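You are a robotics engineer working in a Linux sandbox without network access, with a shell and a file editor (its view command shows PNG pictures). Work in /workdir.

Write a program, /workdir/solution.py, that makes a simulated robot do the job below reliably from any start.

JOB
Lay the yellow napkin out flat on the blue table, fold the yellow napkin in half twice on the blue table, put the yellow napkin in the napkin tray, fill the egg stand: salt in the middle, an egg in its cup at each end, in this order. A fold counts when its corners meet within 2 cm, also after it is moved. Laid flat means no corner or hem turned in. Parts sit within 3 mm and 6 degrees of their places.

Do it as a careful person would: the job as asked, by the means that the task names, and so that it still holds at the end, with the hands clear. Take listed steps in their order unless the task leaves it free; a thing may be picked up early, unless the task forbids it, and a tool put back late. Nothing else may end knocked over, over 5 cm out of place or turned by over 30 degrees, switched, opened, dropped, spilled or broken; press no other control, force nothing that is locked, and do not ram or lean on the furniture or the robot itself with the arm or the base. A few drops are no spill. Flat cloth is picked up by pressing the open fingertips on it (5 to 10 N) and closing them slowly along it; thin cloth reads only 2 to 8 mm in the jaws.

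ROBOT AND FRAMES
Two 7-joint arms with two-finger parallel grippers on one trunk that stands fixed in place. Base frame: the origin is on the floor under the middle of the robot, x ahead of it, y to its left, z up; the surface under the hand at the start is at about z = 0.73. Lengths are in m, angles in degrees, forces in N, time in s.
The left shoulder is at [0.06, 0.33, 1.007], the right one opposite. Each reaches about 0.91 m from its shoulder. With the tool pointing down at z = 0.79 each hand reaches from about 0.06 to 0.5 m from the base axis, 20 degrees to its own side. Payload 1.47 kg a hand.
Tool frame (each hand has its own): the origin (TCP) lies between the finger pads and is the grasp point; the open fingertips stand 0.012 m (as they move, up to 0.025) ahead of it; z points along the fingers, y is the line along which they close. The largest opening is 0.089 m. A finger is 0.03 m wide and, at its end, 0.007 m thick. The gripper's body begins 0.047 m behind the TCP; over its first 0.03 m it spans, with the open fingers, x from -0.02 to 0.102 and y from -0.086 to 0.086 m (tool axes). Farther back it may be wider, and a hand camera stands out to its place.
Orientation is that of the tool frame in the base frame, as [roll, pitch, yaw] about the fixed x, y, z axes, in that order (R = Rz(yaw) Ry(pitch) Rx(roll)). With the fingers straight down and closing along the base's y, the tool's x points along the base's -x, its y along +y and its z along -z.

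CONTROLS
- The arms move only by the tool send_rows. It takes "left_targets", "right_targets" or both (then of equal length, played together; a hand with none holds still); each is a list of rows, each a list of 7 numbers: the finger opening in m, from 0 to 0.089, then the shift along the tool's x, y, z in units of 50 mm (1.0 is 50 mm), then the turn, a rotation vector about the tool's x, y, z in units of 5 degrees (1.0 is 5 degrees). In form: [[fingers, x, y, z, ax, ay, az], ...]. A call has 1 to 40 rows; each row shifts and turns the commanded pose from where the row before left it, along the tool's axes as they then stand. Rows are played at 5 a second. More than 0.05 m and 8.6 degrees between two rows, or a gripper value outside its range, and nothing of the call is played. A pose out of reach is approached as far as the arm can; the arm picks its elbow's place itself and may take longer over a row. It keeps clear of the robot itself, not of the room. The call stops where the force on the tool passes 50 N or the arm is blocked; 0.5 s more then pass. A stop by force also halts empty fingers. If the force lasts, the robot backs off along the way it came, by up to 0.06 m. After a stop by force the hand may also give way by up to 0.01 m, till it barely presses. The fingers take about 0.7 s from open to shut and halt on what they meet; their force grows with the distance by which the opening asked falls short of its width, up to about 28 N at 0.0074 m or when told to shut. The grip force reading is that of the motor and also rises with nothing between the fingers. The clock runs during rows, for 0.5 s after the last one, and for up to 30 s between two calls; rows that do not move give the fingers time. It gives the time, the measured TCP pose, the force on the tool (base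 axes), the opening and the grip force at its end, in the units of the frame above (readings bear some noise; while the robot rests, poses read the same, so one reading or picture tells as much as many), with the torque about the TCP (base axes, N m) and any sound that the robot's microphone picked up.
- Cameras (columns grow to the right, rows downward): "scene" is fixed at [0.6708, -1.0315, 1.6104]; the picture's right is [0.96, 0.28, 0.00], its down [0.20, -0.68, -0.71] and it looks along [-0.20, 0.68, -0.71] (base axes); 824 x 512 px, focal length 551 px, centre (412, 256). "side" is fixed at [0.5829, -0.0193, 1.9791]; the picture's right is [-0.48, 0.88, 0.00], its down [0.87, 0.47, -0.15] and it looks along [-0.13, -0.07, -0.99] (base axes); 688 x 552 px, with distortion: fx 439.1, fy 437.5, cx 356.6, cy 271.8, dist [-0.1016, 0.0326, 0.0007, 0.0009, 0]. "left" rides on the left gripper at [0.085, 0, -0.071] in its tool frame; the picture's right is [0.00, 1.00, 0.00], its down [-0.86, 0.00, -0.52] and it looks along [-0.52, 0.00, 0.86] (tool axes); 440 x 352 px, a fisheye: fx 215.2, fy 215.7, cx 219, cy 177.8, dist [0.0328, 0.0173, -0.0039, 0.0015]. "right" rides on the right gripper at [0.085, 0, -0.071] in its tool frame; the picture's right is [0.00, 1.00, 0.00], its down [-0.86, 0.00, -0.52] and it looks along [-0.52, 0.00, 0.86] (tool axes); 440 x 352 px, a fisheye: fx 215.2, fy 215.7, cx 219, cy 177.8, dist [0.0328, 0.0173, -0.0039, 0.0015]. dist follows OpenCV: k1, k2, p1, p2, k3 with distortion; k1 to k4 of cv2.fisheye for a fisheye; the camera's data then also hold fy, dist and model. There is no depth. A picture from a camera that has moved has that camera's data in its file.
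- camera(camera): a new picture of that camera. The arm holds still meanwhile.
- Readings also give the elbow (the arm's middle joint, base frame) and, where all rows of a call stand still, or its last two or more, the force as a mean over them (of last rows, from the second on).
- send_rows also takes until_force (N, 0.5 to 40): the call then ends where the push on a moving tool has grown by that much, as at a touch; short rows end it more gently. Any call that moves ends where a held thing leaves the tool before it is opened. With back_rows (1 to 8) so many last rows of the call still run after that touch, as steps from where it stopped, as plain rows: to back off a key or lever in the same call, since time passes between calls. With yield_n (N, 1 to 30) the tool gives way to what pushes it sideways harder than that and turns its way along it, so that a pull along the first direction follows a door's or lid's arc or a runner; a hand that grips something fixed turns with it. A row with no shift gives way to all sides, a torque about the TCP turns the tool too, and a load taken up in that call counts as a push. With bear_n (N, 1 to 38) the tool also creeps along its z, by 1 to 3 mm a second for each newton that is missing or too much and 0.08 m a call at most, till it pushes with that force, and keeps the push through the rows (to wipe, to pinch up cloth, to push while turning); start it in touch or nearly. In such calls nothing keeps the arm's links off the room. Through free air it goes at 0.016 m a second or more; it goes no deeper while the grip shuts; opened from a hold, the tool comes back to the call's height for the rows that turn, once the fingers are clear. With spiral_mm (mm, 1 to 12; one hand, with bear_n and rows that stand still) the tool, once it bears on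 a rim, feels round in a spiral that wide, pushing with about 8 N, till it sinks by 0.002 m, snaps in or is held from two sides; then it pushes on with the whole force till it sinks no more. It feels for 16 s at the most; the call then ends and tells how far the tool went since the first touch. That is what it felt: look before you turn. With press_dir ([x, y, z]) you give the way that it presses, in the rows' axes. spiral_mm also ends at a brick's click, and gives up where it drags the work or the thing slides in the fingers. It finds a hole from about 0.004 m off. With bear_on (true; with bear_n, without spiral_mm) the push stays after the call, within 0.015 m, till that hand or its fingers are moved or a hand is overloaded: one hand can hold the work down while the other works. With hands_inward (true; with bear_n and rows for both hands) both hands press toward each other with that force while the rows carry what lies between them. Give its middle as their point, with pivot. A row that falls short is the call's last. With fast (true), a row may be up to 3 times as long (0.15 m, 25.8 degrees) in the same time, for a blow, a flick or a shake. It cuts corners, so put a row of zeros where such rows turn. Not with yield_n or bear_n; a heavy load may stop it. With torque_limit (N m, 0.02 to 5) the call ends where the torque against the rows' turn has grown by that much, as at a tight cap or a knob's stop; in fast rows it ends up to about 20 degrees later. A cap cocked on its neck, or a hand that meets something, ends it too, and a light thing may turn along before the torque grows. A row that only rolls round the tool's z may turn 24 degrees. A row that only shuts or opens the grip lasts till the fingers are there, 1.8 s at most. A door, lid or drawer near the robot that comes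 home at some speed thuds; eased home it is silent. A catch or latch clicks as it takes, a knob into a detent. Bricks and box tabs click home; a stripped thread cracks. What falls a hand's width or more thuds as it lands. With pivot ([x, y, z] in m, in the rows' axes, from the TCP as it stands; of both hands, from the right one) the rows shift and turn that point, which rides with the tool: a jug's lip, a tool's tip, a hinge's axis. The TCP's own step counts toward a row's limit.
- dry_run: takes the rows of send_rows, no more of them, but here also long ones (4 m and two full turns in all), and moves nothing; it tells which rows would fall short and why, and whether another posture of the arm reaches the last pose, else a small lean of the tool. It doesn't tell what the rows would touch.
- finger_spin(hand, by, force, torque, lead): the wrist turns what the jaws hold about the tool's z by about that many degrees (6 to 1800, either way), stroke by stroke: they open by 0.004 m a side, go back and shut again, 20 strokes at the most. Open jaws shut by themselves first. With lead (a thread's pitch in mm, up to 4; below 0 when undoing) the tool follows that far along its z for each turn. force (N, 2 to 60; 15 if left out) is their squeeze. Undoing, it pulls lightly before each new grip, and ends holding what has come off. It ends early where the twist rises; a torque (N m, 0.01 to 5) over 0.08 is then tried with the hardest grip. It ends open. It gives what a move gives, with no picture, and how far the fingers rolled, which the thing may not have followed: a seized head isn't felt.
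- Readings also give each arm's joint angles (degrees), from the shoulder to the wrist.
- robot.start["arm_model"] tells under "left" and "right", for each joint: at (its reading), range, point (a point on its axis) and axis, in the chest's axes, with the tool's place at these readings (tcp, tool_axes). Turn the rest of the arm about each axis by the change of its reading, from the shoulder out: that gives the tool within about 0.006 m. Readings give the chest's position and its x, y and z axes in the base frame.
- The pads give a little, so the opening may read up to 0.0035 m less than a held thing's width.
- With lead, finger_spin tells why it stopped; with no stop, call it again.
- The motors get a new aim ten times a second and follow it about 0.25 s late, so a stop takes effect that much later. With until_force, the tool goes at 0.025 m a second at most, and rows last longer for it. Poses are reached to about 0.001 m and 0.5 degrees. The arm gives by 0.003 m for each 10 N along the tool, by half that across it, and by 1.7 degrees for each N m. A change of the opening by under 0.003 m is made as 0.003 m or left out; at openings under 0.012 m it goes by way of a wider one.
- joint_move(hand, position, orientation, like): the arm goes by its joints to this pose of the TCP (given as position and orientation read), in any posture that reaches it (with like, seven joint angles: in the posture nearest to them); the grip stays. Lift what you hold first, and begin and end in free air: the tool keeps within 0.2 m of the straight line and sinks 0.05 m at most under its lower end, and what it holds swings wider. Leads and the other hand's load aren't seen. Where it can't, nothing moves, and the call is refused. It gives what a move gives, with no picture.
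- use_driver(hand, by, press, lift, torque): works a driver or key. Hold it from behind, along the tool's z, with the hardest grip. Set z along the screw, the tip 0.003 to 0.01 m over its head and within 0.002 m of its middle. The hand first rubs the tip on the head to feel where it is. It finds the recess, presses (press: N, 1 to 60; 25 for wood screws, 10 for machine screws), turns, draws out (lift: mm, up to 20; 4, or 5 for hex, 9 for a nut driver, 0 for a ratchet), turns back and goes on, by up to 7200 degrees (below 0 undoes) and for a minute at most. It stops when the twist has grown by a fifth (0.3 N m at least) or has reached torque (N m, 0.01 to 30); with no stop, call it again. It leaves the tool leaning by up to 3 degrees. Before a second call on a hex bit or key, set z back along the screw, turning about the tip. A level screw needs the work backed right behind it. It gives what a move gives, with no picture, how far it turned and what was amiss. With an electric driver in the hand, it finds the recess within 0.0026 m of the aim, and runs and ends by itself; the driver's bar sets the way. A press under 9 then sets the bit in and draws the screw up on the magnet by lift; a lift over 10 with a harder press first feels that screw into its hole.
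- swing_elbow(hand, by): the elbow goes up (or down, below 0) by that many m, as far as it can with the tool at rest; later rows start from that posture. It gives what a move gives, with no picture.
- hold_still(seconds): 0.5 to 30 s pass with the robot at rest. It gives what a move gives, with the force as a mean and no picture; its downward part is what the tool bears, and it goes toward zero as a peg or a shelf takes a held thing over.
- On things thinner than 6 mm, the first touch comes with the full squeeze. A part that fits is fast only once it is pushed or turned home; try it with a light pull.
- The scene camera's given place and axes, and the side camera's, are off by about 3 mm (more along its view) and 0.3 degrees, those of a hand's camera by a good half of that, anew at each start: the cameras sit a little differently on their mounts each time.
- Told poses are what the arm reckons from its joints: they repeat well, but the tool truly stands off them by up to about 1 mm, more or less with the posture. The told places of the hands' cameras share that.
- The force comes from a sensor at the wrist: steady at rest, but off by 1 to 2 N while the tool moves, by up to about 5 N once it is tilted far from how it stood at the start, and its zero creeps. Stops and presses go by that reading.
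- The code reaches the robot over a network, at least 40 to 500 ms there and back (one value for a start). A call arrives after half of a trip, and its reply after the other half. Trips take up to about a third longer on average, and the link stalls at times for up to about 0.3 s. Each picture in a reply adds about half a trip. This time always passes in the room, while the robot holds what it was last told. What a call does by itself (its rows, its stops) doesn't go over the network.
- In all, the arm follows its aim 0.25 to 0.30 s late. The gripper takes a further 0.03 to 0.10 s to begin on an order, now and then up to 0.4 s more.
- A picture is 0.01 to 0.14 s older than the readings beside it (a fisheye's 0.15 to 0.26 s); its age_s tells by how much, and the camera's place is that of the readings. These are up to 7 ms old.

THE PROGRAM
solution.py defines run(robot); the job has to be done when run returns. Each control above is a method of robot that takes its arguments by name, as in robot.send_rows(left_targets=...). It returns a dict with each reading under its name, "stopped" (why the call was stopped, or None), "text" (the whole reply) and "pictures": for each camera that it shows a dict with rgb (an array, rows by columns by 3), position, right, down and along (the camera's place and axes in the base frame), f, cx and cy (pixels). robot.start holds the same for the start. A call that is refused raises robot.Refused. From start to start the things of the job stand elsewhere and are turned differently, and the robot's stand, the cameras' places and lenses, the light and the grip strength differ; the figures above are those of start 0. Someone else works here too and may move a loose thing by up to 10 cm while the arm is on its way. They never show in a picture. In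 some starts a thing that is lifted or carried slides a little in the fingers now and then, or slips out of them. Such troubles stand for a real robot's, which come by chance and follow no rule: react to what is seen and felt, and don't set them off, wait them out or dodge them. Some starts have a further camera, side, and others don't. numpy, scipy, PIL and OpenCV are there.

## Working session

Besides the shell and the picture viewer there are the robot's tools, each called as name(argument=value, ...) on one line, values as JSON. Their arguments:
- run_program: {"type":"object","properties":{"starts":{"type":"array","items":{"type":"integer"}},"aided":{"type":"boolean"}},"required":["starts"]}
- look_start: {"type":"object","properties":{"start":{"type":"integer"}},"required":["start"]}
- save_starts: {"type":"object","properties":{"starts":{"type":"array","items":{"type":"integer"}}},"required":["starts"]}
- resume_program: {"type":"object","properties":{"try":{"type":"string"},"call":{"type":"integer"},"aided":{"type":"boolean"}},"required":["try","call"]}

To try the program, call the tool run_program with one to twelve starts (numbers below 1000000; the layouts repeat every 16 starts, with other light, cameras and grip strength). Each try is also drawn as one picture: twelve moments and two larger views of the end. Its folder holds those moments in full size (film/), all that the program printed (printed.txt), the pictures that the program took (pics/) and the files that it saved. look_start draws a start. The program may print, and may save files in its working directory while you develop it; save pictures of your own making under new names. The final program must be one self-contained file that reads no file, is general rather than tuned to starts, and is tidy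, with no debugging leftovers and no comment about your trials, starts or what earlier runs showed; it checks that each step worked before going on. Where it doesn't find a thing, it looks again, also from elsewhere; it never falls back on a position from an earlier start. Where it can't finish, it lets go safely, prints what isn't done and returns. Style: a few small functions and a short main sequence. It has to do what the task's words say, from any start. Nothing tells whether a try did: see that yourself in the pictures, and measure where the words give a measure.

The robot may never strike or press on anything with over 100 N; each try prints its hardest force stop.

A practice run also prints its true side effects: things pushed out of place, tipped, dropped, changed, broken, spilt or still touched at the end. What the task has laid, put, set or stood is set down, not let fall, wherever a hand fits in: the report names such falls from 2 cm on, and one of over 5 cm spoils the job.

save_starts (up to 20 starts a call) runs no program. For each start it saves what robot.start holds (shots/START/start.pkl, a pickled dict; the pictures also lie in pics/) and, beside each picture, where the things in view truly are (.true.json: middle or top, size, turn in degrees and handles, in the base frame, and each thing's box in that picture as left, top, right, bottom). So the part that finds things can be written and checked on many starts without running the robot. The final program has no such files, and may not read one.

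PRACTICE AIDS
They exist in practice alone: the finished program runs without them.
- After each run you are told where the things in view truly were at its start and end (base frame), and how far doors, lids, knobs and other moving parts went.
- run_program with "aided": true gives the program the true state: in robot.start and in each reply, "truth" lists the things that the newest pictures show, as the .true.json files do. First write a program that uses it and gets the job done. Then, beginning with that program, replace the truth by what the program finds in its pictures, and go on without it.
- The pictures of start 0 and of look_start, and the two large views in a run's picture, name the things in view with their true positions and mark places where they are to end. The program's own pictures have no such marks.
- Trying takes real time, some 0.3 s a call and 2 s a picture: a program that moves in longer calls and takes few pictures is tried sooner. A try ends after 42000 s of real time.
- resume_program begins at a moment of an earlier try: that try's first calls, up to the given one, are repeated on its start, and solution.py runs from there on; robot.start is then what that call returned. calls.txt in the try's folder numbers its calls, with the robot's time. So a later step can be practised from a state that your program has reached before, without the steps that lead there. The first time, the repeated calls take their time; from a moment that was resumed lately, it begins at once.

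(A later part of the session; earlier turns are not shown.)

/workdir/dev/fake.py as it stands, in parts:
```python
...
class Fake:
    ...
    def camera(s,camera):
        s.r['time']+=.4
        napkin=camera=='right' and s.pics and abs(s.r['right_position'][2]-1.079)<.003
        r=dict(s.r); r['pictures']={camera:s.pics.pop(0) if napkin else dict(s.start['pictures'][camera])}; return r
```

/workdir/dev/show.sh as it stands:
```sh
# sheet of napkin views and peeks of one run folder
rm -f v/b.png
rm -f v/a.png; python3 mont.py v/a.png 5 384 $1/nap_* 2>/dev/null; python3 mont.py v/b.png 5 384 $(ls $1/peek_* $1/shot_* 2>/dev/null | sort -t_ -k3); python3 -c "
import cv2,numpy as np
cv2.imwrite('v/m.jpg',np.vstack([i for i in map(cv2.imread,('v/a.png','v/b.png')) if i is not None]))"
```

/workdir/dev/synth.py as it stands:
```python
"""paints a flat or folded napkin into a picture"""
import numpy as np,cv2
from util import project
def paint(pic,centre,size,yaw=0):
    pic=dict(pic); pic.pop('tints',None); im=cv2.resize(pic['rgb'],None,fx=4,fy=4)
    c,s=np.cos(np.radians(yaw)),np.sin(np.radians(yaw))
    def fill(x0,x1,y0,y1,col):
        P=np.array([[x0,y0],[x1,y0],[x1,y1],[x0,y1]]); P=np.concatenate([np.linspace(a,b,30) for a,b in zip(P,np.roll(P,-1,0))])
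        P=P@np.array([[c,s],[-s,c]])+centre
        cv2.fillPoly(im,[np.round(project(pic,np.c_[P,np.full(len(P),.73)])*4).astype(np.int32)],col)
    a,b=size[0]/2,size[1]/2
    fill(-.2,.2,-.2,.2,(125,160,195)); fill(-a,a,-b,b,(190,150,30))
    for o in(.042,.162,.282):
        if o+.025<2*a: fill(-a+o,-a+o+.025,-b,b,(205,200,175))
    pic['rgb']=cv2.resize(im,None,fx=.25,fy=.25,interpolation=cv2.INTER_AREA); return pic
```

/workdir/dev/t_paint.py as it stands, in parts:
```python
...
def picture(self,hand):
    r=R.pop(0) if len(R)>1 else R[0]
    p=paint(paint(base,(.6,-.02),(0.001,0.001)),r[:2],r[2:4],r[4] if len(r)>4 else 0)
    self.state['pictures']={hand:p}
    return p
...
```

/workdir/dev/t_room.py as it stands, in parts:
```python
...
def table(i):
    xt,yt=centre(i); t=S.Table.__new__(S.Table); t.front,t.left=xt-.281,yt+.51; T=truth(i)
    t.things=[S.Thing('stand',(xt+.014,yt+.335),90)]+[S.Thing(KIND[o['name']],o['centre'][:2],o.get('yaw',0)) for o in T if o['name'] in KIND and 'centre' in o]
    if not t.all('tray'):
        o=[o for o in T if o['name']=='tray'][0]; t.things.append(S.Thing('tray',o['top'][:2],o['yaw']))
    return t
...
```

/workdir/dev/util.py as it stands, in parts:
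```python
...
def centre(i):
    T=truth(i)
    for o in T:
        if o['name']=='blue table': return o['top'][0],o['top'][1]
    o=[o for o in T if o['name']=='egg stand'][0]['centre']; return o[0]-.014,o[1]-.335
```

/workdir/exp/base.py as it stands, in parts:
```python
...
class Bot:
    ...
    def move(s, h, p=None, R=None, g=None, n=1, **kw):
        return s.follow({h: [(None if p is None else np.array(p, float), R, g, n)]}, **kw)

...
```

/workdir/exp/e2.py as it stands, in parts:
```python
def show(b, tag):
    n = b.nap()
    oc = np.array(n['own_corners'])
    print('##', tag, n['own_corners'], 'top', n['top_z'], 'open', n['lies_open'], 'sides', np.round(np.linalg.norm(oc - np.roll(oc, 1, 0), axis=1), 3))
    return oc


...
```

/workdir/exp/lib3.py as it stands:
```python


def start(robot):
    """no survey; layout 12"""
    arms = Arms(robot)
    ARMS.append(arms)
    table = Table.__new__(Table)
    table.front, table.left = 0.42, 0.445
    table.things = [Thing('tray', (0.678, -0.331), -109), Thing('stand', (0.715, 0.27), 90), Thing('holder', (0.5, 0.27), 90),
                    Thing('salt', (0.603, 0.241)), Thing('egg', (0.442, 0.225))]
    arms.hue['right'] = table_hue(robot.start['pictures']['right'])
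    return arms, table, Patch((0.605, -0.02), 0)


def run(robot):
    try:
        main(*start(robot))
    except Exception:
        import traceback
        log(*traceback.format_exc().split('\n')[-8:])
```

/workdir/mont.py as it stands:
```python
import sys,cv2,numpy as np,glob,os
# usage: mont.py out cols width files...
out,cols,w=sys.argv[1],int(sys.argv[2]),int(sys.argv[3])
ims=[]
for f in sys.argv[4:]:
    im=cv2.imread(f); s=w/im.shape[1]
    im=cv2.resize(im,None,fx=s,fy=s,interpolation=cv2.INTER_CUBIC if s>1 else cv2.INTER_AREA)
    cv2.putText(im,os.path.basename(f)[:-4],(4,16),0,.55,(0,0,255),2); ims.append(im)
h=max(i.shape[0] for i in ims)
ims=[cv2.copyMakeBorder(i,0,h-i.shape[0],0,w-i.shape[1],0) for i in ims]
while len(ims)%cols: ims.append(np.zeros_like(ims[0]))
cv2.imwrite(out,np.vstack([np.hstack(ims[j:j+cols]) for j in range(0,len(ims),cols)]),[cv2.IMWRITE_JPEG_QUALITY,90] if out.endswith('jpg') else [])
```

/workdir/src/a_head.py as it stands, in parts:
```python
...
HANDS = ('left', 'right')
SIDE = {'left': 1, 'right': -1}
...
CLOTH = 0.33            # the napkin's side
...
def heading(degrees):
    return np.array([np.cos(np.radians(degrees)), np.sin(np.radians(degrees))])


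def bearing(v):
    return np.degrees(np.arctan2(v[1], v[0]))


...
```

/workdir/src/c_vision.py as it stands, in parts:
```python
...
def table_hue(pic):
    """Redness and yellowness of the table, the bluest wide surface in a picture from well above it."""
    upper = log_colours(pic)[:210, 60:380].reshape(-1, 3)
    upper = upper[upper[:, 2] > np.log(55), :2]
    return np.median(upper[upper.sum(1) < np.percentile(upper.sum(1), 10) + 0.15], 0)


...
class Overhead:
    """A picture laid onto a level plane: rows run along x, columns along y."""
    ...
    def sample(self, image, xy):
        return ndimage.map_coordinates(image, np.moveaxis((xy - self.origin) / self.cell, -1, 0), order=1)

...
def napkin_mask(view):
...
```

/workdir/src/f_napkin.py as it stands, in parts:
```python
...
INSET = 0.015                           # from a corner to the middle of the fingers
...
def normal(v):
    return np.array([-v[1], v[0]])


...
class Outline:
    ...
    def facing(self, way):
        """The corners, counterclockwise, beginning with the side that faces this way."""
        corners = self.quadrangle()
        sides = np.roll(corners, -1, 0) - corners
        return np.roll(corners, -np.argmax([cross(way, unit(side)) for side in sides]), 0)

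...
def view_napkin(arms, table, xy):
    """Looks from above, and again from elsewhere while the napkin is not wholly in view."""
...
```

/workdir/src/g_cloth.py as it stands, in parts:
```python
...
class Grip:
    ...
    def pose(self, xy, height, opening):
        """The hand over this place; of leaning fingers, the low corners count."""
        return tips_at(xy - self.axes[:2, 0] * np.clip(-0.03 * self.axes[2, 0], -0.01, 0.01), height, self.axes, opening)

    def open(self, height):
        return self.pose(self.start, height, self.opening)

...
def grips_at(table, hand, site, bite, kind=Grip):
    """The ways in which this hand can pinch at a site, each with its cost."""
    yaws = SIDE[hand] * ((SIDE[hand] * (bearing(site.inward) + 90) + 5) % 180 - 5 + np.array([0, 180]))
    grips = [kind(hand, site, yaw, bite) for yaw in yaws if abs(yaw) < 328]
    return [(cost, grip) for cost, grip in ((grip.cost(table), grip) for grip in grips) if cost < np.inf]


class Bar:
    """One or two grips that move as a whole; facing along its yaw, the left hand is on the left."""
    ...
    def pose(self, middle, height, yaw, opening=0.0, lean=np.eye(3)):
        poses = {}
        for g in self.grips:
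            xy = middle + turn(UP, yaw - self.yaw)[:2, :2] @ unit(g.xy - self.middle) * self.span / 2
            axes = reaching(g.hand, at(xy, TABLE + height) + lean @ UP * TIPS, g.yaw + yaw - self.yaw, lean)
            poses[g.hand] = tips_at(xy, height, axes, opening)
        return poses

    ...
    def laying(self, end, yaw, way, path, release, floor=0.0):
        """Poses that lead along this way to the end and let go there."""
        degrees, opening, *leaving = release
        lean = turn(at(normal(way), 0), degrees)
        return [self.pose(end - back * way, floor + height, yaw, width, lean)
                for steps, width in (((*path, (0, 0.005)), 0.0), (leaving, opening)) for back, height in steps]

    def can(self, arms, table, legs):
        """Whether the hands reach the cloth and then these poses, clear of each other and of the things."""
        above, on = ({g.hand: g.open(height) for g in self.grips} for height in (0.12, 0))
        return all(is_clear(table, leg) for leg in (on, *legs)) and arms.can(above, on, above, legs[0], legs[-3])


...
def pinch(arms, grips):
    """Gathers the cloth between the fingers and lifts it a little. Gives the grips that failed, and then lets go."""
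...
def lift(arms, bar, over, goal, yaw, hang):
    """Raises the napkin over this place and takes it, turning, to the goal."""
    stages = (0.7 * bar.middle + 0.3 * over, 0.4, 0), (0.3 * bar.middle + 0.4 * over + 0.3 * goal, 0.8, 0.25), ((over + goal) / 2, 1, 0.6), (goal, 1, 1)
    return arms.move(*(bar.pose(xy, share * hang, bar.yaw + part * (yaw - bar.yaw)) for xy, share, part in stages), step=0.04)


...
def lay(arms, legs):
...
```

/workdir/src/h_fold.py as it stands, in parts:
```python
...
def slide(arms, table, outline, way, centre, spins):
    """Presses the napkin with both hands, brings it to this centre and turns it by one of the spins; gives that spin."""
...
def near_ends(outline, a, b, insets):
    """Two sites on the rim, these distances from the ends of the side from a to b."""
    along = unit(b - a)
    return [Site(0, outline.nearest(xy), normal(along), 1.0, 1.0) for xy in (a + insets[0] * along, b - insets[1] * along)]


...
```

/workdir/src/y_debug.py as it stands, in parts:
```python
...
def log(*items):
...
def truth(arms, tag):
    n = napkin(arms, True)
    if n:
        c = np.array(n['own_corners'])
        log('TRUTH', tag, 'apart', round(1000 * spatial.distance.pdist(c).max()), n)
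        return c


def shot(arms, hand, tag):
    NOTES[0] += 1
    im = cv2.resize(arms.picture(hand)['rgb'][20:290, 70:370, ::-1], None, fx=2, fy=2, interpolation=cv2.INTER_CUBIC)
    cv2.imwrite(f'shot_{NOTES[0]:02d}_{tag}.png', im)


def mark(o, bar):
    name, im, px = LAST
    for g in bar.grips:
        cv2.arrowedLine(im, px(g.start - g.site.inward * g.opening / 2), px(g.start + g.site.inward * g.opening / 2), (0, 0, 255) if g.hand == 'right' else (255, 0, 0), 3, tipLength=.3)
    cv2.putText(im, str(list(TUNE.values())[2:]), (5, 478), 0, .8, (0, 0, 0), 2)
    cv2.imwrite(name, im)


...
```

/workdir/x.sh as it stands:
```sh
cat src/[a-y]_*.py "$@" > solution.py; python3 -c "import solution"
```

```bash
cd /workdir; ls runs | tail -30; ls shots | head -30; cat shots/0/pics/*scene*.true.json 2>/dev/null | head -c 5000; ls runs/035_start12 | head -50
```

```text
017_start12
018_start12
019_start12
020_start12
021_start12
022_start12
023_start12
024_start12
025_start12
026_start12
027_start12
028_start12
029_start12
030_start12
031_start32
031_start33
031_start34
031_start35
031_start36
031_start37
031_start38
031_start39
031_start41
031_start42
031_start46
031_start47
032_start0
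033_start12
034_start12
035_start12
0
1
10
11
12
13
14
15
2
3
4
5
6
7
8
9
{"time_s": 0.0, "things": [{"name": "yellow napkin", "centre": [0.49, -0.239, 0.754], "corners": [[0.493, -0.33, 0.753], [0.534, -0.315, 0.732], [0.501, -0.121, 0.737], [0.408, -0.177, 0.733]], "top_z": 0.807, "own_corners": [[0.557, -0.243, 0.731], [0.499, -0.328, 0.733], [0.45, -0.306, 0.731], [0.51, -0.154, 0.731]], "lies_open": 0.19, "box": [399, 239, 462, 308]}, {"name": "blue table", "top": [0.551, -0.215, 0.73], "size": [1.02, 0.562], "yaw": -90.0}, {"name": "tray", "top": [0.43, -0.536, 0.736], "size": [0.233, 0.233], "yaw": -84.0}, {"name": "egg cup", "centre": [0.474, 0.206, 0.753], "size": [0.052, 0.05, 0.047], "yaw": -118.0, "tilt": 0, "foot_top_z": [0.73, 0.777], "box": [460, 140, 480, 164]}, {"name": "boiled egg", "centre": [0.346, 0.148, 0.762], "size": [0.042, 0.04, 0.056], "yaw": -98.0, "tilt": 0, "foot_top_z": [0.734, 0.79], "box": [409, 144, 426, 163]}, {"name": "egg cup", "centre": [0.442, -0.053, 0.753], "size": [0.052, 0.05, 0.047], "yaw": 177.0, "tilt": 0, "foot_top_z": [0.73, 0.777], "box": [423, 196, 445, 223]}, {"name": "boiled egg", "centre": [0.454, 0.088, 0.758], "size": [0.042, 0.04, 0.056], "yaw": -89.0, "tilt": 0, "foot_top_z": [0.73, 0.786], "box": [443, 165, 460, 186]}, {"name": "salt shaker", "centre": [0.361, -0.059, 0.76], "size": [0.031, 0.031, 0.061], "yaw": 162.0, "tilt": 0, "foot_top_z": [0.73, 0.791], "box": [393, 192, 406, 218]}, {"name": "pulp egg holder", "centre": [0.341, 0.111, 0.74], "size": [0.128, 0.056, 0.02], "yaw": -98.0, "tilt": 0, "foot_top_z": [0.73, 0.75], "box": [392, 154, 431, 188]}, {"name": "egg stand", "centre": [0.565, 0.12, 0.74], "size": [0.192, 0.068, 0.02], "yaw": -90.0, "tilt": 0, "foot_top_z": [0.73, 0.75], "box": [476, 155, 516,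 210]}, {"name": "napkin tray", "centre": [0.43, -0.536, 0.744], "size": [0.245, 0.245, 0.028], "yaw": -84.0, "tilt": 0, "foot_top_z": [0.73, 0.758], "box": [271, 316, 436, 459]}]}calls.txt
film
film.png
log.txt
nap_01.png
nap_02.png
nap_10.png
nap_16.png
peek_03_lift.png
peek_08_laid.png
peek_09_open.png
peek_11_lift.png
peek_14_laid.png
peek_15_open.png
pics
printed.txt
shot_04_lookleft.png
shot_05_lookright.png
shot_06_lookleft.png
shot_07_lookright.png
shot_12_lookleft.png
shot_13_lookleft.png
solution.py
```

```bash
cd /workdir; sh dev/show.sh runs/035_start12; grep -vE 'CANNOT|fall short|joints' runs/035_start12/log.txt | cut -c1-260; sed -n 85,100p runs/035_start12/calls.txt | cut -c1-160; sed -n 1,22p src/e_place.py >/dev/null; grep -n "def choose_patch" -A 18 src/*.py
```

```text
 106.9 UNWOUND left [118.0, 52.0, -135.0, 127.0, 34.0, 94.0, 63.0] [7.0, -30.0, 1.0, 130.0, 0.0, 81.0, 98.0]
 106.9 view 1 1.000 [0.332, 0.322, 0.326, 0.338] [8.0, 2.0, 4.0, 4.0] own=[[0.75, 0.144, 0.742], [0.752, -0.188, 0.738], [0.428, -0.199, 0.736], [0.422, 0.13, 0.731]] top=0.753 open=0.94
 106.9 quad [[0.4102, 0.1352], [0.4287, -0.1961], [0.7507, -0.1804], [0.7485, 0.1459]]
 106.9 SLIDE 0 [0.0298, 0.0139]
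 117.3 TRUTH slid apart 470 own=[[0.778, 0.157, 0.742], [0.779, -0.175, 0.738], [0.455, -0.185, 0.736], [0.451, 0.144, 0.731]] top=0.745 open=0.95
 119.6 view 2 1.004 [0.332, 0.327, 0.331, 0.332] [7.0, 0.0, 0.0, 3.0] own=[[0.778, 0.157, 0.742], [0.779, -0.175, 0.738], [0.455, -0.185, 0.736], [0.451, 0.144, 0.731]] top=0.745 open=0.95
 119.6 quad [[0.4473, 0.1444], [0.4565, -0.1872], [0.7832, -0.1759], [0.7792, 0.1552]]
 119.6 CAN True
 119.6 TRUTH before apart 470 own=[[0.778, 0.157, 0.742], [0.779, -0.175, 0.738], [0.455, -0.185, 0.736], [0.451, 0.144, 0.731]] top=0.745 open=0.95
 130.6 pinch True [('l', [0.475, 0.13], 272, [0.0, 0.0]), ('r', [0.482, -0.171], -268, [0.0, 0.0])] [0.0036, 0.0017] [0.0017, 0.0017]
 133.9 TRUTH hung apart 449 own=[[0.467, 0.137, 0.731], [0.446, -0.189, 0.745], [0.475, -0.175, 1.054], [0.474, 0.14, 1.045]] top=1.056 open=0.16
 137.1 TRUTH half apart 398 own=[[0.507, 0.142, 0.731], [0.506, -0.189, 0.732], [0.69, -0.177, 0.869], [0.691, 0.138, 0.862]] top=0.873 open=0.61
 139.0 TRUTH look apart 350 own=[[0.507, 0.142, 0.731], [0.506, -0.189, 0.732], [0.605, -0.176, 0.806], [0.606, 0.14, 0.798]] top=0.809 open=0.55
 139.0 aim [0.5245, -0.0208] -0.173 [1, 0]
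 141.5 TRUTH look apart 332 own=[[0.507, 0.142, 0.731], [0.506, -0.189, 0.732], [0.544, -0.177, 0.77], [0.545, 0.139, 0.762]] top=0.773 open=0.49
 141.5 aim [0.5245, -0.0208] -0.173 [1, 0]
 143.6 TRUTH laid apart 331 own=[[0.507, 0.142, 0.731], [0.507, -0.189, 0.731], [0.524, -0.176, 0.746], [0.525, 0.139, 0.737]] top=0.756 open=0.47
 148.6 TRUTH released apart 330 own=[[0.507, 0.141, 0.731], [0.511, -0.189, 0.731], [0.516, -0.177, 0.748], [0.507, 0.138, 0.732]] top=0.752 open=0.47
 150.7 view 10 0.496 [0.338, 0.167, 0.336, 0.155] [1.0, 4.0, 11.0, 2.0] own=[[0.507, 0.141, 0.731], [0.511, -0.189, 0.731], [0.516, -0.177, 0.748], [0.507, 0.138, 0.732]] top=0.752 open=0.47
 150.7 quad [[0.4864, 0.1436], [0.498, -0.1944], [0.664, -0.1789], [0.6412, 0.1563]]
 154.7 CAN True
 154.7 TRUTH before apart 330 own=[[0.507, 0.141, 0.731], [0.511, -0.189, 0.731], [0.516, -0.177, 0.748], [0.507, 0.138, 0.732]] top=0.752 open=0.47
 166.1 pinch True [('l', [0.567, 0.109], 5, [0.0, 0.0])] [0.0023] [0.0023]
 169.2 TRUTH hung apart 314 own=[[0.545, 0.14, 1.026], [0.545, 0.098, 0.731], [0.506, 0.081, 0.742], [0.521, 0.123, 1.043]] top=1.066 open=0.07
 172.4 TRUTH half apart 226 own=[[0.547, -0.063, 0.836], [0.547, 0.098, 0.733], [0.503, 0.091, 0.733], [0.541, -0.091, 0.856]] top=0.882 open=0.31
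 174.3 TRUTH look apart 128 own=[[0.534, 0.008, 0.758], [0.548, 0.097, 0.733], [0.503, 0.091, 0.734], [0.533, -0.006, 0.808]] top=0.832 open=0.28
 174.3 aim [0.6053, 0.0704] -85.321 [1, 2]
 176.8 TRUTH look apart 82 own=[[0.572, 0.047, 0.737], [0.548, 0.097, 0.733], [0.503, 0.091, 0.734], [0.562, 0.064, 0.772]] top=0.796 open=0.25
 176.8 aim [0.6053, 0.0704] -85.321 [1, 2]
 178.7 TRUTH laid apart 81 own=[[0.574, 0.054, 0.732], [0.546, 0.099, 0.732], [0.501, 0.09, 0.733], [0.557, 0.078, 0.748]] top=0.773 open=0.25
 182.5 TRUTH released apart 83 own=[[0.573, 0.058, 0.733], [0.533, 0.129, 0.751], [0.498, 0.089, 0.734], [0.553, 0.089, 0.737]] top=0.759 open=0.27
 186.4 view 16 0.285 [0.182, 0.183, 0.182, 0.166] [19.0, 11.0, 6.0, 12.0] own=[[0.573, 0.058, 0.733], [0.533, 0.129, 0.751], [0.498, 0.089, 0.734], [0.553, 0.089, 0.737]] top=0.759 open=0.27
 186.4 quad [[0.5053, 0.1216], [0.509, -0.0607], [0.6912, -0.0429], [0.67, 0.1378]]
85 133.9 s send_rows
86 134.0 s camera
87 137.1 s send_rows
88 137.2 s camera
89 139.0 s send_rows
90 139.1 s camera
91 139.3 s camera
92 139.6 s camera
93 141.5 s send_rows
94 141.6 s camera
95 141.9 s camera
96 142.1 s camera
97 143.6 s send_rows
98 143.8 s camera
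99 144.0 s camera
100 144.2 s camera
src/e_place.py:76:def choose_patch(table):
src/e_place.py-77-    """The best place for the open napkin between the things that have to stay."""
src/e_place.py-78-    centres = table.spot(0, 0) + np.mgrid[0.175:0.28:0.01, -0.58:-0.36:0.005].reshape(2, -1).T
src/e_place.py-79-    fixed = np.concatenate([resample(box(t.xy, BLOCKS[t.kind], t.yaw), 40) for t in table.things if t.kind in BLOCKS])
src/e_place.py-80-    loose = np.array([t.xy for t in table.things if t.kind not in BLOCKS])
src/e_place.py-81-    choices = []
src/e_place.py-82-    for yaw in range(-16, 17, 4):
src/e_place.py-83-        outside = lambda points: np.abs((points - centres[:, None]) @ np.c_[heading(yaw), heading(yaw + 90)]).max(-1) - CLOTH / 2
src/e_place.py-84-        depth = box((0, 0), (CLOTH, CLOTH), yaw)[:, 0].max()
src/e_place.py-85-        room, edge = outside(fixed).min(1), centres[:, 0] - depth - table.front
src/e_place.py-86-        merit = (np.minimum(room, 0.02) + 0.2 * np.minimum(room, 0.05) + np.minimum(edge, 0.02) - 0.0002 * abs(yaw)
src/e_place.py-87-                 - 0.002 * (outside(loose) < 0.06).sum(1) - 0.15 * np.maximum(0, centres[:, 0] + depth - 0.68))
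src/e_place.py-88-        choices.append((merit.max(), Patch(centres[merit.argmax()], yaw)))
src/e_place.py-89-    return best(choices)[1]
src/e_place.py-90-
src/e_place.py-91-
src/e_place.py-92-# ---------------------------------------------------------------- moving cups, eggs and salt
src/e_place.py-93-
src/e_place.py-94-DEPTH = {'cup': 0.009, 'egg': 0.018, 'salt': 0.017}       # of a thing's waist ahead of the TCP
```

View /workdir/v/m.jpg

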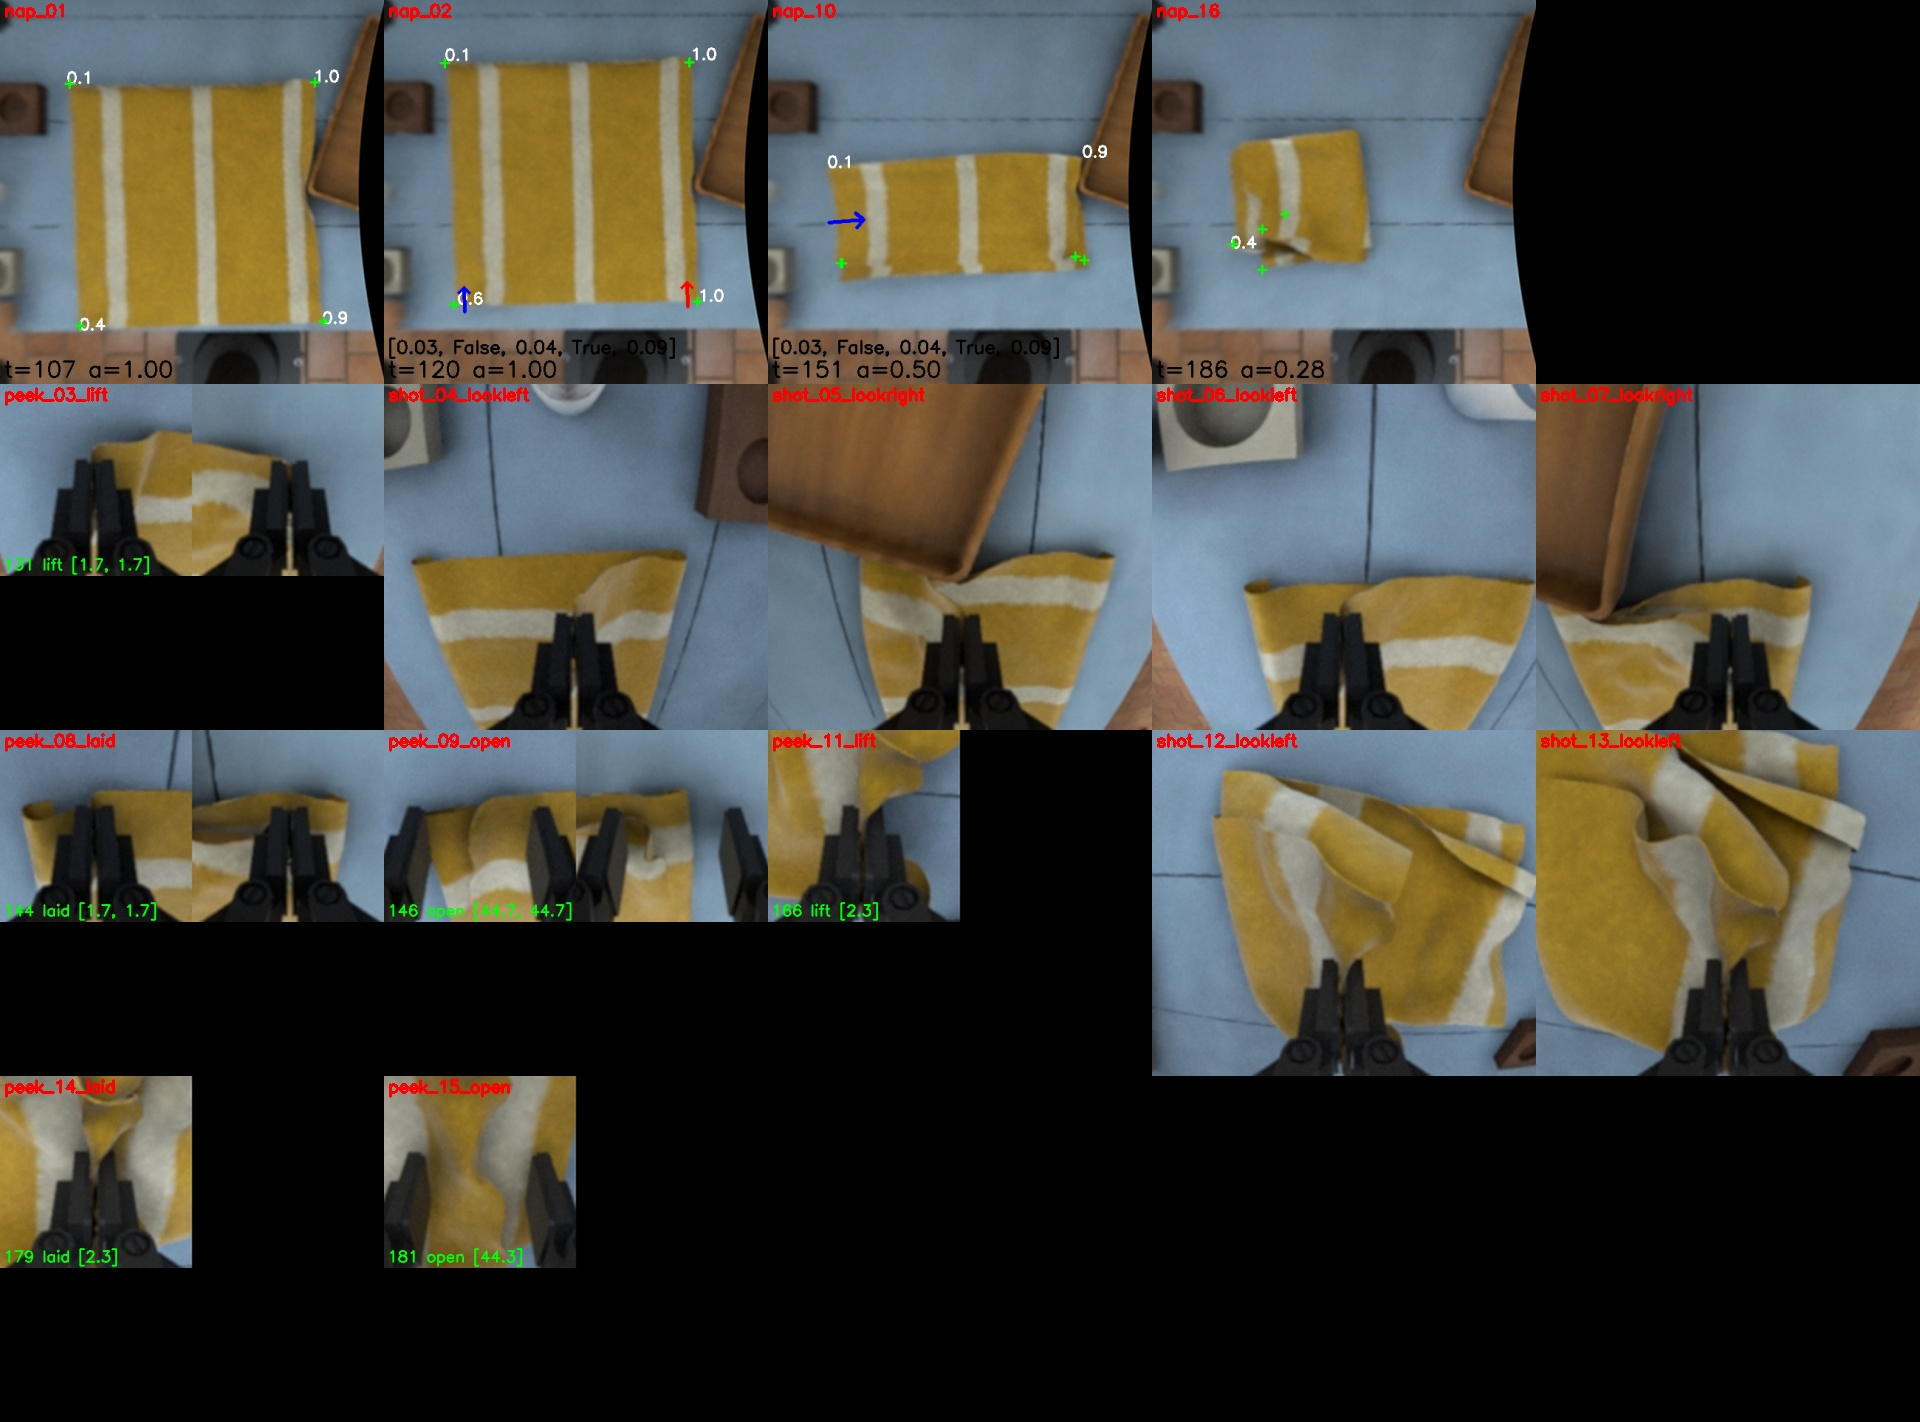

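```bash
cd /workdir; cp -r src bak/035; head -5 runs/035_start12/calls.txt; sed -n 68,80p runs/035_start12/calls.txt; 
cat > exp/e36.py <<'EOF'

TENT = 0, 0.045, (-0.019, 0.004), (-0.019, 0.012), (-0.019, 0.04), (-0.019, 0.11)


def lower_corner(arms, hand, expected, way):
    """The near corner of the napkin's lower half on this hand's side; None if it does not show."""
    view = Overhead(arms.picture(hand), expected, 0.11)
    inward, steps = -SIDE[hand] * normal(way), np.arange(-0.05, 0.05, 0.001)
    cloth = view.sample(napkin_mask(view).astype(np.float32), expected + steps[:, None, None] * way + steps[:, None] * inward) > 0.5
    if cloth.sum() < 600:
        return None
    i, j = np.unravel_index(np.where(cloth, np.add.outer(steps, steps), 1).argmin(), cloth.shape)
    return expected + np.median(steps[cloth[:, j + 8:j + 36].argmax(0)]) * way + np.median(steps[cloth[i + 8:i + 32].argmax(1)]) * inward


def fold(arms, table, patch, outline, way, insets, weights, bite, reach):
    (a, b, c, d) = outline.facing(-way)
    sites = near_ends(outline, a, b, insets)
    bar = Bar([min(grips_at(table, h, s, bite), key=lambda p: p[0] - 0.0005 * abs(p[1].yaw))[1] for h, s in zip(HANDS, sites)])
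    yaw, way, hang = patch.yaw, patch.away, CLOTH - bite
    edge = patch.centre - way * (patch.centre[0] - table.front) / way[0]
    hem = edge + 0.035 * way
    first = [bar.pose(edge + s * way, h, yaw) for s, h in ((-0.04, hang + 0.01), (-0.04, 0.17), (0.04, 0.13), (hang - 0.035, 0.13))]
    back = [bar.pose(hem + s * way, h, yaw) for s, h in ((0.165, 0.125), (0.12, 0.1), (0.08, 0.065))]
    mark(outline, bar)
    log('CAN', arms.can({g.hand: g.open(0.12) for g in bar.grips}, {g.hand: g.open(0) for g in bar.grips}, *first, back[-1]))
    truth(arms, 'before')
    if pinch(arms, bar.grips):
        return False
    lift(arms, bar, outline.middle, edge - 0.04 * way, yaw, hang + 0.01)
    truth(arms, 'hung')
    arms.move(*first[1:], step=0.035)
    truth(arms, 'dragged')
    arms.move(*back, {'rows': 2}, step=0.03)
    offsets = np.array([SIDE[h] * (bar.span / 2 + inset) for h, inset in zip(HANDS, insets)])
    seen = np.array([lower_corner(arms, h, hem + offset * patch.left, way) for h, offset in zip(HANDS, offsets)])
    for h in HANDS:
        shot(arms, h, 'look' + h)
    truth(arms, 'look')
    yaw = bearing(seen[0] - seen[1]) - 90
    middle = weights @ (seen - np.outer(offsets, heading(yaw + 90))) + reach * heading(yaw)
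    log('seen', seen, 'aim', middle, yaw)
    lay(arms, bar.laying(middle, yaw, -heading(yaw), ((0.02, 0.03),), TENT))
    truth(arms, 'released')
    return True


def main(arms, table, patch):
    arms.lens_offset['right'] += (0.0045, -0.0028, 0)
    arms.hue['left'] = table_hue(arms.robot.start['pictures'].get('left') or arms.robot.camera(camera='left')['pictures']['left'])
    log('hue', arms.hue)
    outline = view_napkin(arms, table, patch.centre)
    fold(arms, table, patch, outline, patch.away, (INSET, INSET), np.array([0.5, 0.5]), 0.026, 0.018)
    outline = view_napkin(arms, table, patch.centre)
    spin = slide(arms, table, outline, patch.away, patch.centre, (75, -75, 60, -60, 50, -50))
    outline = view_napkin(arms, table, patch.centre)
    side = -int(np.sign(spin))
    way = heading(patch.yaw + spin + 90 * side)
    fold(arms, table, patch, outline, way, (0.028, INSET)[::side], np.array([1.0, 0.0][::side]), 0.04, 0.032)
    outline = view_napkin(arms, table, patch.centre)
EOF
sh x.sh exp/lib3.py exp/e36.py; ls dev/rp; head -30 dev/t_paint.py
```

```text
1 1.5 s send_rows
2 1.6 s camera
3 3.9 s send_rows
4 4.0 s camera
5 6.6 s camera
68 111.2 s send_rows
69 113.0 s send_rows
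70 114.9 s send_rows
71 117.3 s send_rows
72 117.5 s camera
73 119.6 s send_rows
74 119.7 s camera
75 120.1 s camera
76 120.3 s dry_run
77 120.4 s camera
78 123.2 s send_rows
79 124.9 s send_rows
80 126.7 s send_rows
pics
"""runs solution.run offline; napkin views are painted rectangles: args 'x,y,dx,dy' ..."""
import sys,os,time,glob
sys.path[:0]=['/workdir','/workdir/dev']
os.makedirs('/tmp/fk',exist_ok=True); os.chdir('/tmp/fk'); os.system('rm -f /tmp/fk/*')
from fake import Fake
from util import load
from synth import paint
import solution as S
base=load('/workdir/dev/rp/pics/001_right.png'); base['hue']=S.table_hue(base)
R=[list(map(float,a.split(','))) for a in sys.argv[1:]]
def picture(self,hand):
    r=R.pop(0) if len(R)>1 else R[0]
    p=paint(paint(base,(.6,-.02),(0.001,0.001)),r[:2],r[2:4],r[4] if len(r)>4 else 0)
    self.state['pictures']={hand:p}
    return p
S.Arms.picture=picture; S.peek=S.shot=S.truth=lambda *a:0
S.layout=lambda:int(os.environ.get('K',0))
S.run(Fake(0,[]))
os.system("grep -v joints log.txt | sed 's/own=.*//' | cut -c1-250 | tail -40")
```

```bash
cd /workdir; python3 - <<'EOF'
s=open('exp/e36.py').read()
s=s.replace("""    arms.lens_offset['right'] += (0.0045, -0.0028, 0)
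""","""    slide(arms, table, view_napkin(arms, table, patch.centre), patch.away, patch.centre + (0.005, 0.012), [0])
    arms.lens_offset['right'] += (0.0045, -0.0028, 0)
""").replace("(0.028, INSET)[::side]","(0.02, INSET)[::side]")
s=s.replace("""    arms.hue['left'] = table_hue(arms.robot.start['pictures'].get('left') or arms.robot.camera(camera='left')['pictures']['left'])
    log('hue', arms.hue)
    outline = view_napkin(arms, table, patch.centre)
""","""    outline = view_napkin(arms, table, patch.centre)
    arms.picture('left')
    log('hue', arms.hue)
""")
open('exp/e36.py','w').write(s)
EOF
sh x.sh exp/lib3.py exp/e36.py; K=0 python3 dev/t_paint.py .6,-.02,.33,.33 .6,-.02,.33,.33 .6,-.02,.33,.33 .6,-.02,.33,.33 .6,-.02,.33,.33 .6,-.02,.33,.33 .535,-.02,.165,.33 .6,-.02,.33,.165,-15 .6,-.02,.33,.165
```

```text
   4.0 view 1 1.001 [0.331, 0.33, 0.331, 0.33] [2.0, 1.0, 2.0, 2.0] 
   4.0 quad [[0.4348, 0.146], [0.4351, -0.1846], [0.765, -0.1851], [0.765, 0.146]]
   4.0 SLIDE 0 [0.01, 0.0114]
  15.2 view 2 1.001 [0.331, 0.33, 0.331, 0.33] [2.0, 1.0, 2.0, 2.0] 
  15.2 quad [[0.4348, 0.146], [0.4351, -0.1846], [0.765, -0.1851], [0.765, 0.146]]
  15.2 hue {'right': array([-0.18558884, -0.12292433], dtype=float32)}
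  15.2 CAN True
  23.6 pinch True [('l', [0.461, 0.131], 270, [0.0, 0.0]), ('r', [0.461, -0.17], -270, [0.0, 0.0])] [0.002, 0.002] [0.002, 0.002]
  32.6 seen [[0.435, 0.1454], [0.435, -0.1844]] aim [0.453, -0.0195] 0.000
  39.6 view 3 1.001 [0.331, 0.33, 0.331, 0.33] [2.0, 1.0, 2.0, 2.0] 
  39.6 quad [[0.4348, 0.146], [0.4351, -0.1846], [0.765, -0.1851], [0.765, 0.146]]
  39.6 SLIDE 75 [0.0426, -0.0006]
  54.6 view 4 0.501 [0.331, 0.165, 0.331, 0.165] [2.0, 2.0, 2.0, 2.0] 
  54.6 quad [[0.452, 0.1459], [0.452, -0.1849], [0.617, -0.185], [0.617, 0.146]]
  54.6 CAN True
  63.6 pinch True [('l', [0.492, 0.131], 270, [0.0, 0.0]), ('r', [0.492, -0.165], -270, [0.0, 0.0])] [0.002, 0.002] [0.002, 0.002]
  72.0   File "/workdir/solution.py", line 1555, in main     fold(arms, table, patch, outline, way, (0.02, INSET)[::side], np.array([1.0, 0.0][::side]), 0.04, 0.032)     ~~~~^^^^^^^^^^^^^^^^^^^^^^^^^^^^^^^^^^^^^^^^^^^^^^^^^^^^^^^^^^^^^^^^^^^^^^^^^^^^
```

```bash
cd /workdir; F=.6,-.02,.33,.33; K=0 python3 dev/t_paint.py $F $F $F $F $F .535,-.02,.165,.33 .62,-.02,.33,.165,-15 .62,-.02,.33,.165 | tail -8
```

```text
  39.6 SLIDE 75 [0.0866, -0.0005]
  54.4 view 4 0.499 [0.33, 0.165, 0.33, 0.165] [1.0, 2.0, 2.0, 1.0] 
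  54.4 quad [[0.4391, -0.0566], [0.7578, -0.1421], [0.8004, 0.0174], [0.4816, 0.1026]]
  54.4 CAN True
  63.4 pinch True [('l', [0.516, 0.077], 255, [0.0, 0.0]), ('r', [0.483, -0.048], -285, [0.0, 0.0])] [0.002, 0.002] [0.002, 0.002]
  72.2 seen [[0.455, 0.0628], [0.455, -0.1018]] aim [0.487, -0.017] 0.000
  79.0 view 5 0.499 [0.165, 0.33, 0.165, 0.33] [1.0, 2.0, 2.0, 2.0] 
  79.0 quad [[0.455, 0.063], [0.455, -0.102], [0.785, -0.102], [0.785, 0.063]]
```

resume_program(try="014_start12", call=61, aided=true)

```text
start 12: the program ran to its end; ended at 198 s after 87 calls; force stops 0; side effects: none; picture: runs/036_start12/film.png
truly, at the start (base frame, m): yellow napkin middle [0.696, -0.058, 0.748], its own corners [[0.765, -0.05, 0.731], [0.751, -0.138, 0.738], [0.677, -0.128, 0.738], [0.694, 0.047, 0.731]], 20% lying open; blue table top [0.701, -0.065, 0.73], turned -90.0 degrees; tray top [0.678, -0.331, 0.736], turned -109.0 degrees; egg cup middle [0.597, 0.397, 0.753], turned 177.0 degrees; boiled egg middle [0.516, 0.381, 0.758], turned -133.0 degrees; egg cup middle [0.755, 0.12, 0.753], turned 128.0 degrees; boiled egg middle [0.442, 0.225, 0.758], turned -25.0 degrees; salt shaker middle [0.603, 0.241, 0.76], turned 26.0 degrees; pulp egg holder middle [0.5, 0.27, 0.74], turned -90.0 degrees; napkin tray middle [0.678, -0.331, 0.744], turned -109.0 degrees
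truly, at the end (base frame, m): yellow napkin middle [0.545, -0.015, 0.734], its own corners [[0.479, -0.095, 0.741], [0.462, -0.095, 0.732], [0.463, -0.101, 0.732], [0.477, -0.09, 0.746]], 26% lying open; blue table top [0.701, -0.065, 0.73], turned -90.0 degrees; tray top [0.678, -0.331, 0.736], turned -109.0 degrees; egg cup middle [0.597, 0.397, 0.753], turned 177.0 degrees; boiled egg middle [0.516, 0.381, 0.758], turned -133.0 degrees; egg cup middle [0.616, 0.319, 0.753], turned 98.0 degrees; boiled egg middle [0.442, 0.225, 0.758], turned -25.0 degrees; salt shaker middle [0.603, 0.241, 0.76], turned 26.0 degrees; pulp egg holder middle [0.5, 0.27, 0.74], turned -90.0 degrees; napkin tray middle [0.678, -0.331, 0.744], turned -109.0 degrees
```

```bash
cd /workdir; sh dev/show.sh runs/036_start12; grep -vE 'CANNOT|fall short|joints' runs/036_start12/log.txt | cut -c1-220
```

```text
 106.9 UNWOUND left [118.0, 52.0, -135.0, 127.0, 34.0, 94.0, 63.0] [7.0, -30.0, 1.0, 130.0, 0.0, 81.0, 98.0]
 106.9 view 1 1.000 [0.332, 0.322, 0.326, 0.338] [8.0, 2.0, 4.0, 4.0] own=[[0.75, 0.144, 0.742], [0.752, -0.188, 0.738], [0.428, -0.199, 0.736], [0.422, 0.13, 0.731]] top=0.753 open=0.94
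 106.9 quad [[0.4102, 0.1352], [0.4287, -0.1961], [0.7507, -0.1804], [0.7485, 0.1459]]
 106.9 SLIDE 0 [0.0298, 0.0159]
 116.6 TRUTH slid apart 471 own=[[0.778, 0.159, 0.742], [0.78, -0.174, 0.738], [0.455, -0.184, 0.736], [0.45, 0.144, 0.731]] top=0.745 open=0.96
 118.9 view 2 1.006 [0.332, 0.326, 0.333, 0.332] [7.0, 1.0, 1.0, 3.0] own=[[0.778, 0.159, 0.742], [0.78, -0.174, 0.738], [0.455, -0.184, 0.736], [0.45, 0.144, 0.731]] top=0.745 open=0.96
 118.9 quad [[0.4477, 0.145], [0.4578, -0.1867], [0.7835, -0.1755], [0.779, 0.158]]
 118.9 hue {'right': array([-0.18170023, -0.11775184], dtype=float32), 'left': array([-0.18872833, -0.1578703 ], dtype=float32)}
 118.9 CAN True
 118.9 TRUTH before apart 471 own=[[0.778, 0.159, 0.742], [0.78, -0.174, 0.738], [0.455, -0.184, 0.736], [0.45, 0.144, 0.731]] top=0.745 open=0.96
 129.0 pinch True [('l', [0.475, 0.131], 272, [0.0, 0.0]), ('r', [0.483, -0.171], -268, [0.0, 0.0])] [0.0021, 0.0021] [0.0021, 0.0021]
 132.9 TRUTH hung apart 458 own=[[0.391, 0.132, 0.726], [0.382, -0.198, 0.748], [0.381, -0.175, 1.055], [0.381, 0.142, 1.055]] top=1.06 open=0.1
 137.5 TRUTH dragged apart 433 own=[[0.444, 0.13, 0.731], [0.467, -0.202, 0.731], [0.689, -0.175, 0.871], [0.689, 0.143, 0.871]] top=0.874 open=0.72
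 140.3 TRUTH look apart 358 own=[[0.444, 0.13, 0.731], [0.467, -0.202, 0.731], [0.535, -0.175, 0.806], [0.535, 0.141, 0.807]] top=0.81 open=0.53
 140.3 seen [[0.444, 0.1278], [0.4645, -0.2048]] aim [0.4722, -0.0374] 3.526
 143.5 TRUTH laid apart 333 own=[[0.444, 0.13, 0.731], [0.464, -0.202, 0.731], [0.482, -0.192, 0.746], [0.463, 0.123, 0.747]] top=0.769 open=0.49
 148.4 TRUTH released apart 335 own=[[0.444, 0.131, 0.731], [0.464, -0.203, 0.731], [0.468, -0.194, 0.745], [0.453, 0.123, 0.743]] top=0.769 open=0.49
 150.6 view 8 0.507 [0.332, 0.165, 0.337, 0.17] [2.0, 4.0, 27.0, 5.0] own=[[0.444, 0.131, 0.731], [0.464, -0.203, 0.731], [0.468, -0.194, 0.745], [0.453, 0.123, 0.743]] top=0.769 open=0.49
 150.6 quad [[0.444, 0.1257], [0.4629, -0.2058], [0.6277, -0.1997], [0.614, 0.1367]]
 150.6 SLIDE 75 [0.0829, 0.0158]
 163.3 TRUTH slid apart 331 own=[[0.435, -0.065, 0.731], [0.758, -0.136, 0.733], [0.749, -0.133, 0.745], [0.444, -0.059, 0.742]] top=0.746 open=0.5
 165.9 view 9 0.514 [0.329, 0.166, 0.336, 0.172] [0.0, 5.0, 5.0, 6.0] own=[[0.435, -0.065, 0.731], [0.758, -0.136, 0.733], [0.749, -0.133, 0.745], [0.444, -0.059, 0.742]] top=0.746 open=0.5
 165.9 quad [[0.4385, -0.0694], [0.7602, -0.1402], [0.8014, 0.0206], [0.4745, 0.0993]]
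 165.9 CAN True
 165.9 TRUTH before apart 331 own=[[0.435, -0.065, 0.731], [0.758, -0.136, 0.733], [0.749, -0.133, 0.745], [0.444, -0.059, 0.742]] top=0.746 open=0.5
 176.7 pinch True [('l', [0.505, 0.076], 258, [0.0, 0.0]), ('r', [0.48, -0.058], -282, [0.0, 0.0])] [0.0088, 0.0107] [0.008, 0.0107]
 180.5 TRUTH hung apart 330 own=[[0.375, -0.103, 1.04], [0.355, -0.087, 0.719], [0.385, -0.095, 0.725], [0.376, -0.096, 1.048]] top=1.048 open=0.05
 185.0 TRUTH dragged apart 252 own=[[0.67, -0.101, 0.871], [0.464, -0.095, 0.734], [0.464, -0.1, 0.734], [0.67, -0.094, 0.879]] top=0.879 open=0.34
 187.6 TRUTH look apart 103 own=[[0.53, -0.103, 0.805], [0.464, -0.095, 0.734], [0.464, -0.1, 0.734], [0.53, -0.096, 0.813]] top=0.813 open=0.26
 187.6 seen [[0.459, 0.0658], [0.465, -0.1018]] aim [0.4938, -0.0129] 2.050
 191.3 TRUTH laid apart 37 own=[[0.491, -0.095, 0.744], [0.462, -0.095, 0.732], [0.463, -0.101, 0.732], [0.491, -0.088, 0.753]] top=0.753 open=0.26
 195.5 TRUTH released apart 23 own=[[0.479, -0.095, 0.741], [0.462, -0.095, 0.732], [0.463, -0.101, 0.732], [0.477, -0.09, 0.746]] top=0.747 open=0.26
 197.6 view 15 0.269 [0.173, 0.171, 0.169, 0.171] [6.0, 3.0, 3.0, 0.0] own=[[0.479, -0.095, 0.741], [0.462, -0.095, 0.732], [0.463, -0.101, 0.732], [0.477, -0.09, 0.746]] top=0.747 open=0.26
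 197.6 quad [[0.4552, 0.067], [0.4641, -0.1054], [0.635, -0.0964], [0.6265, 0.0729]]
```

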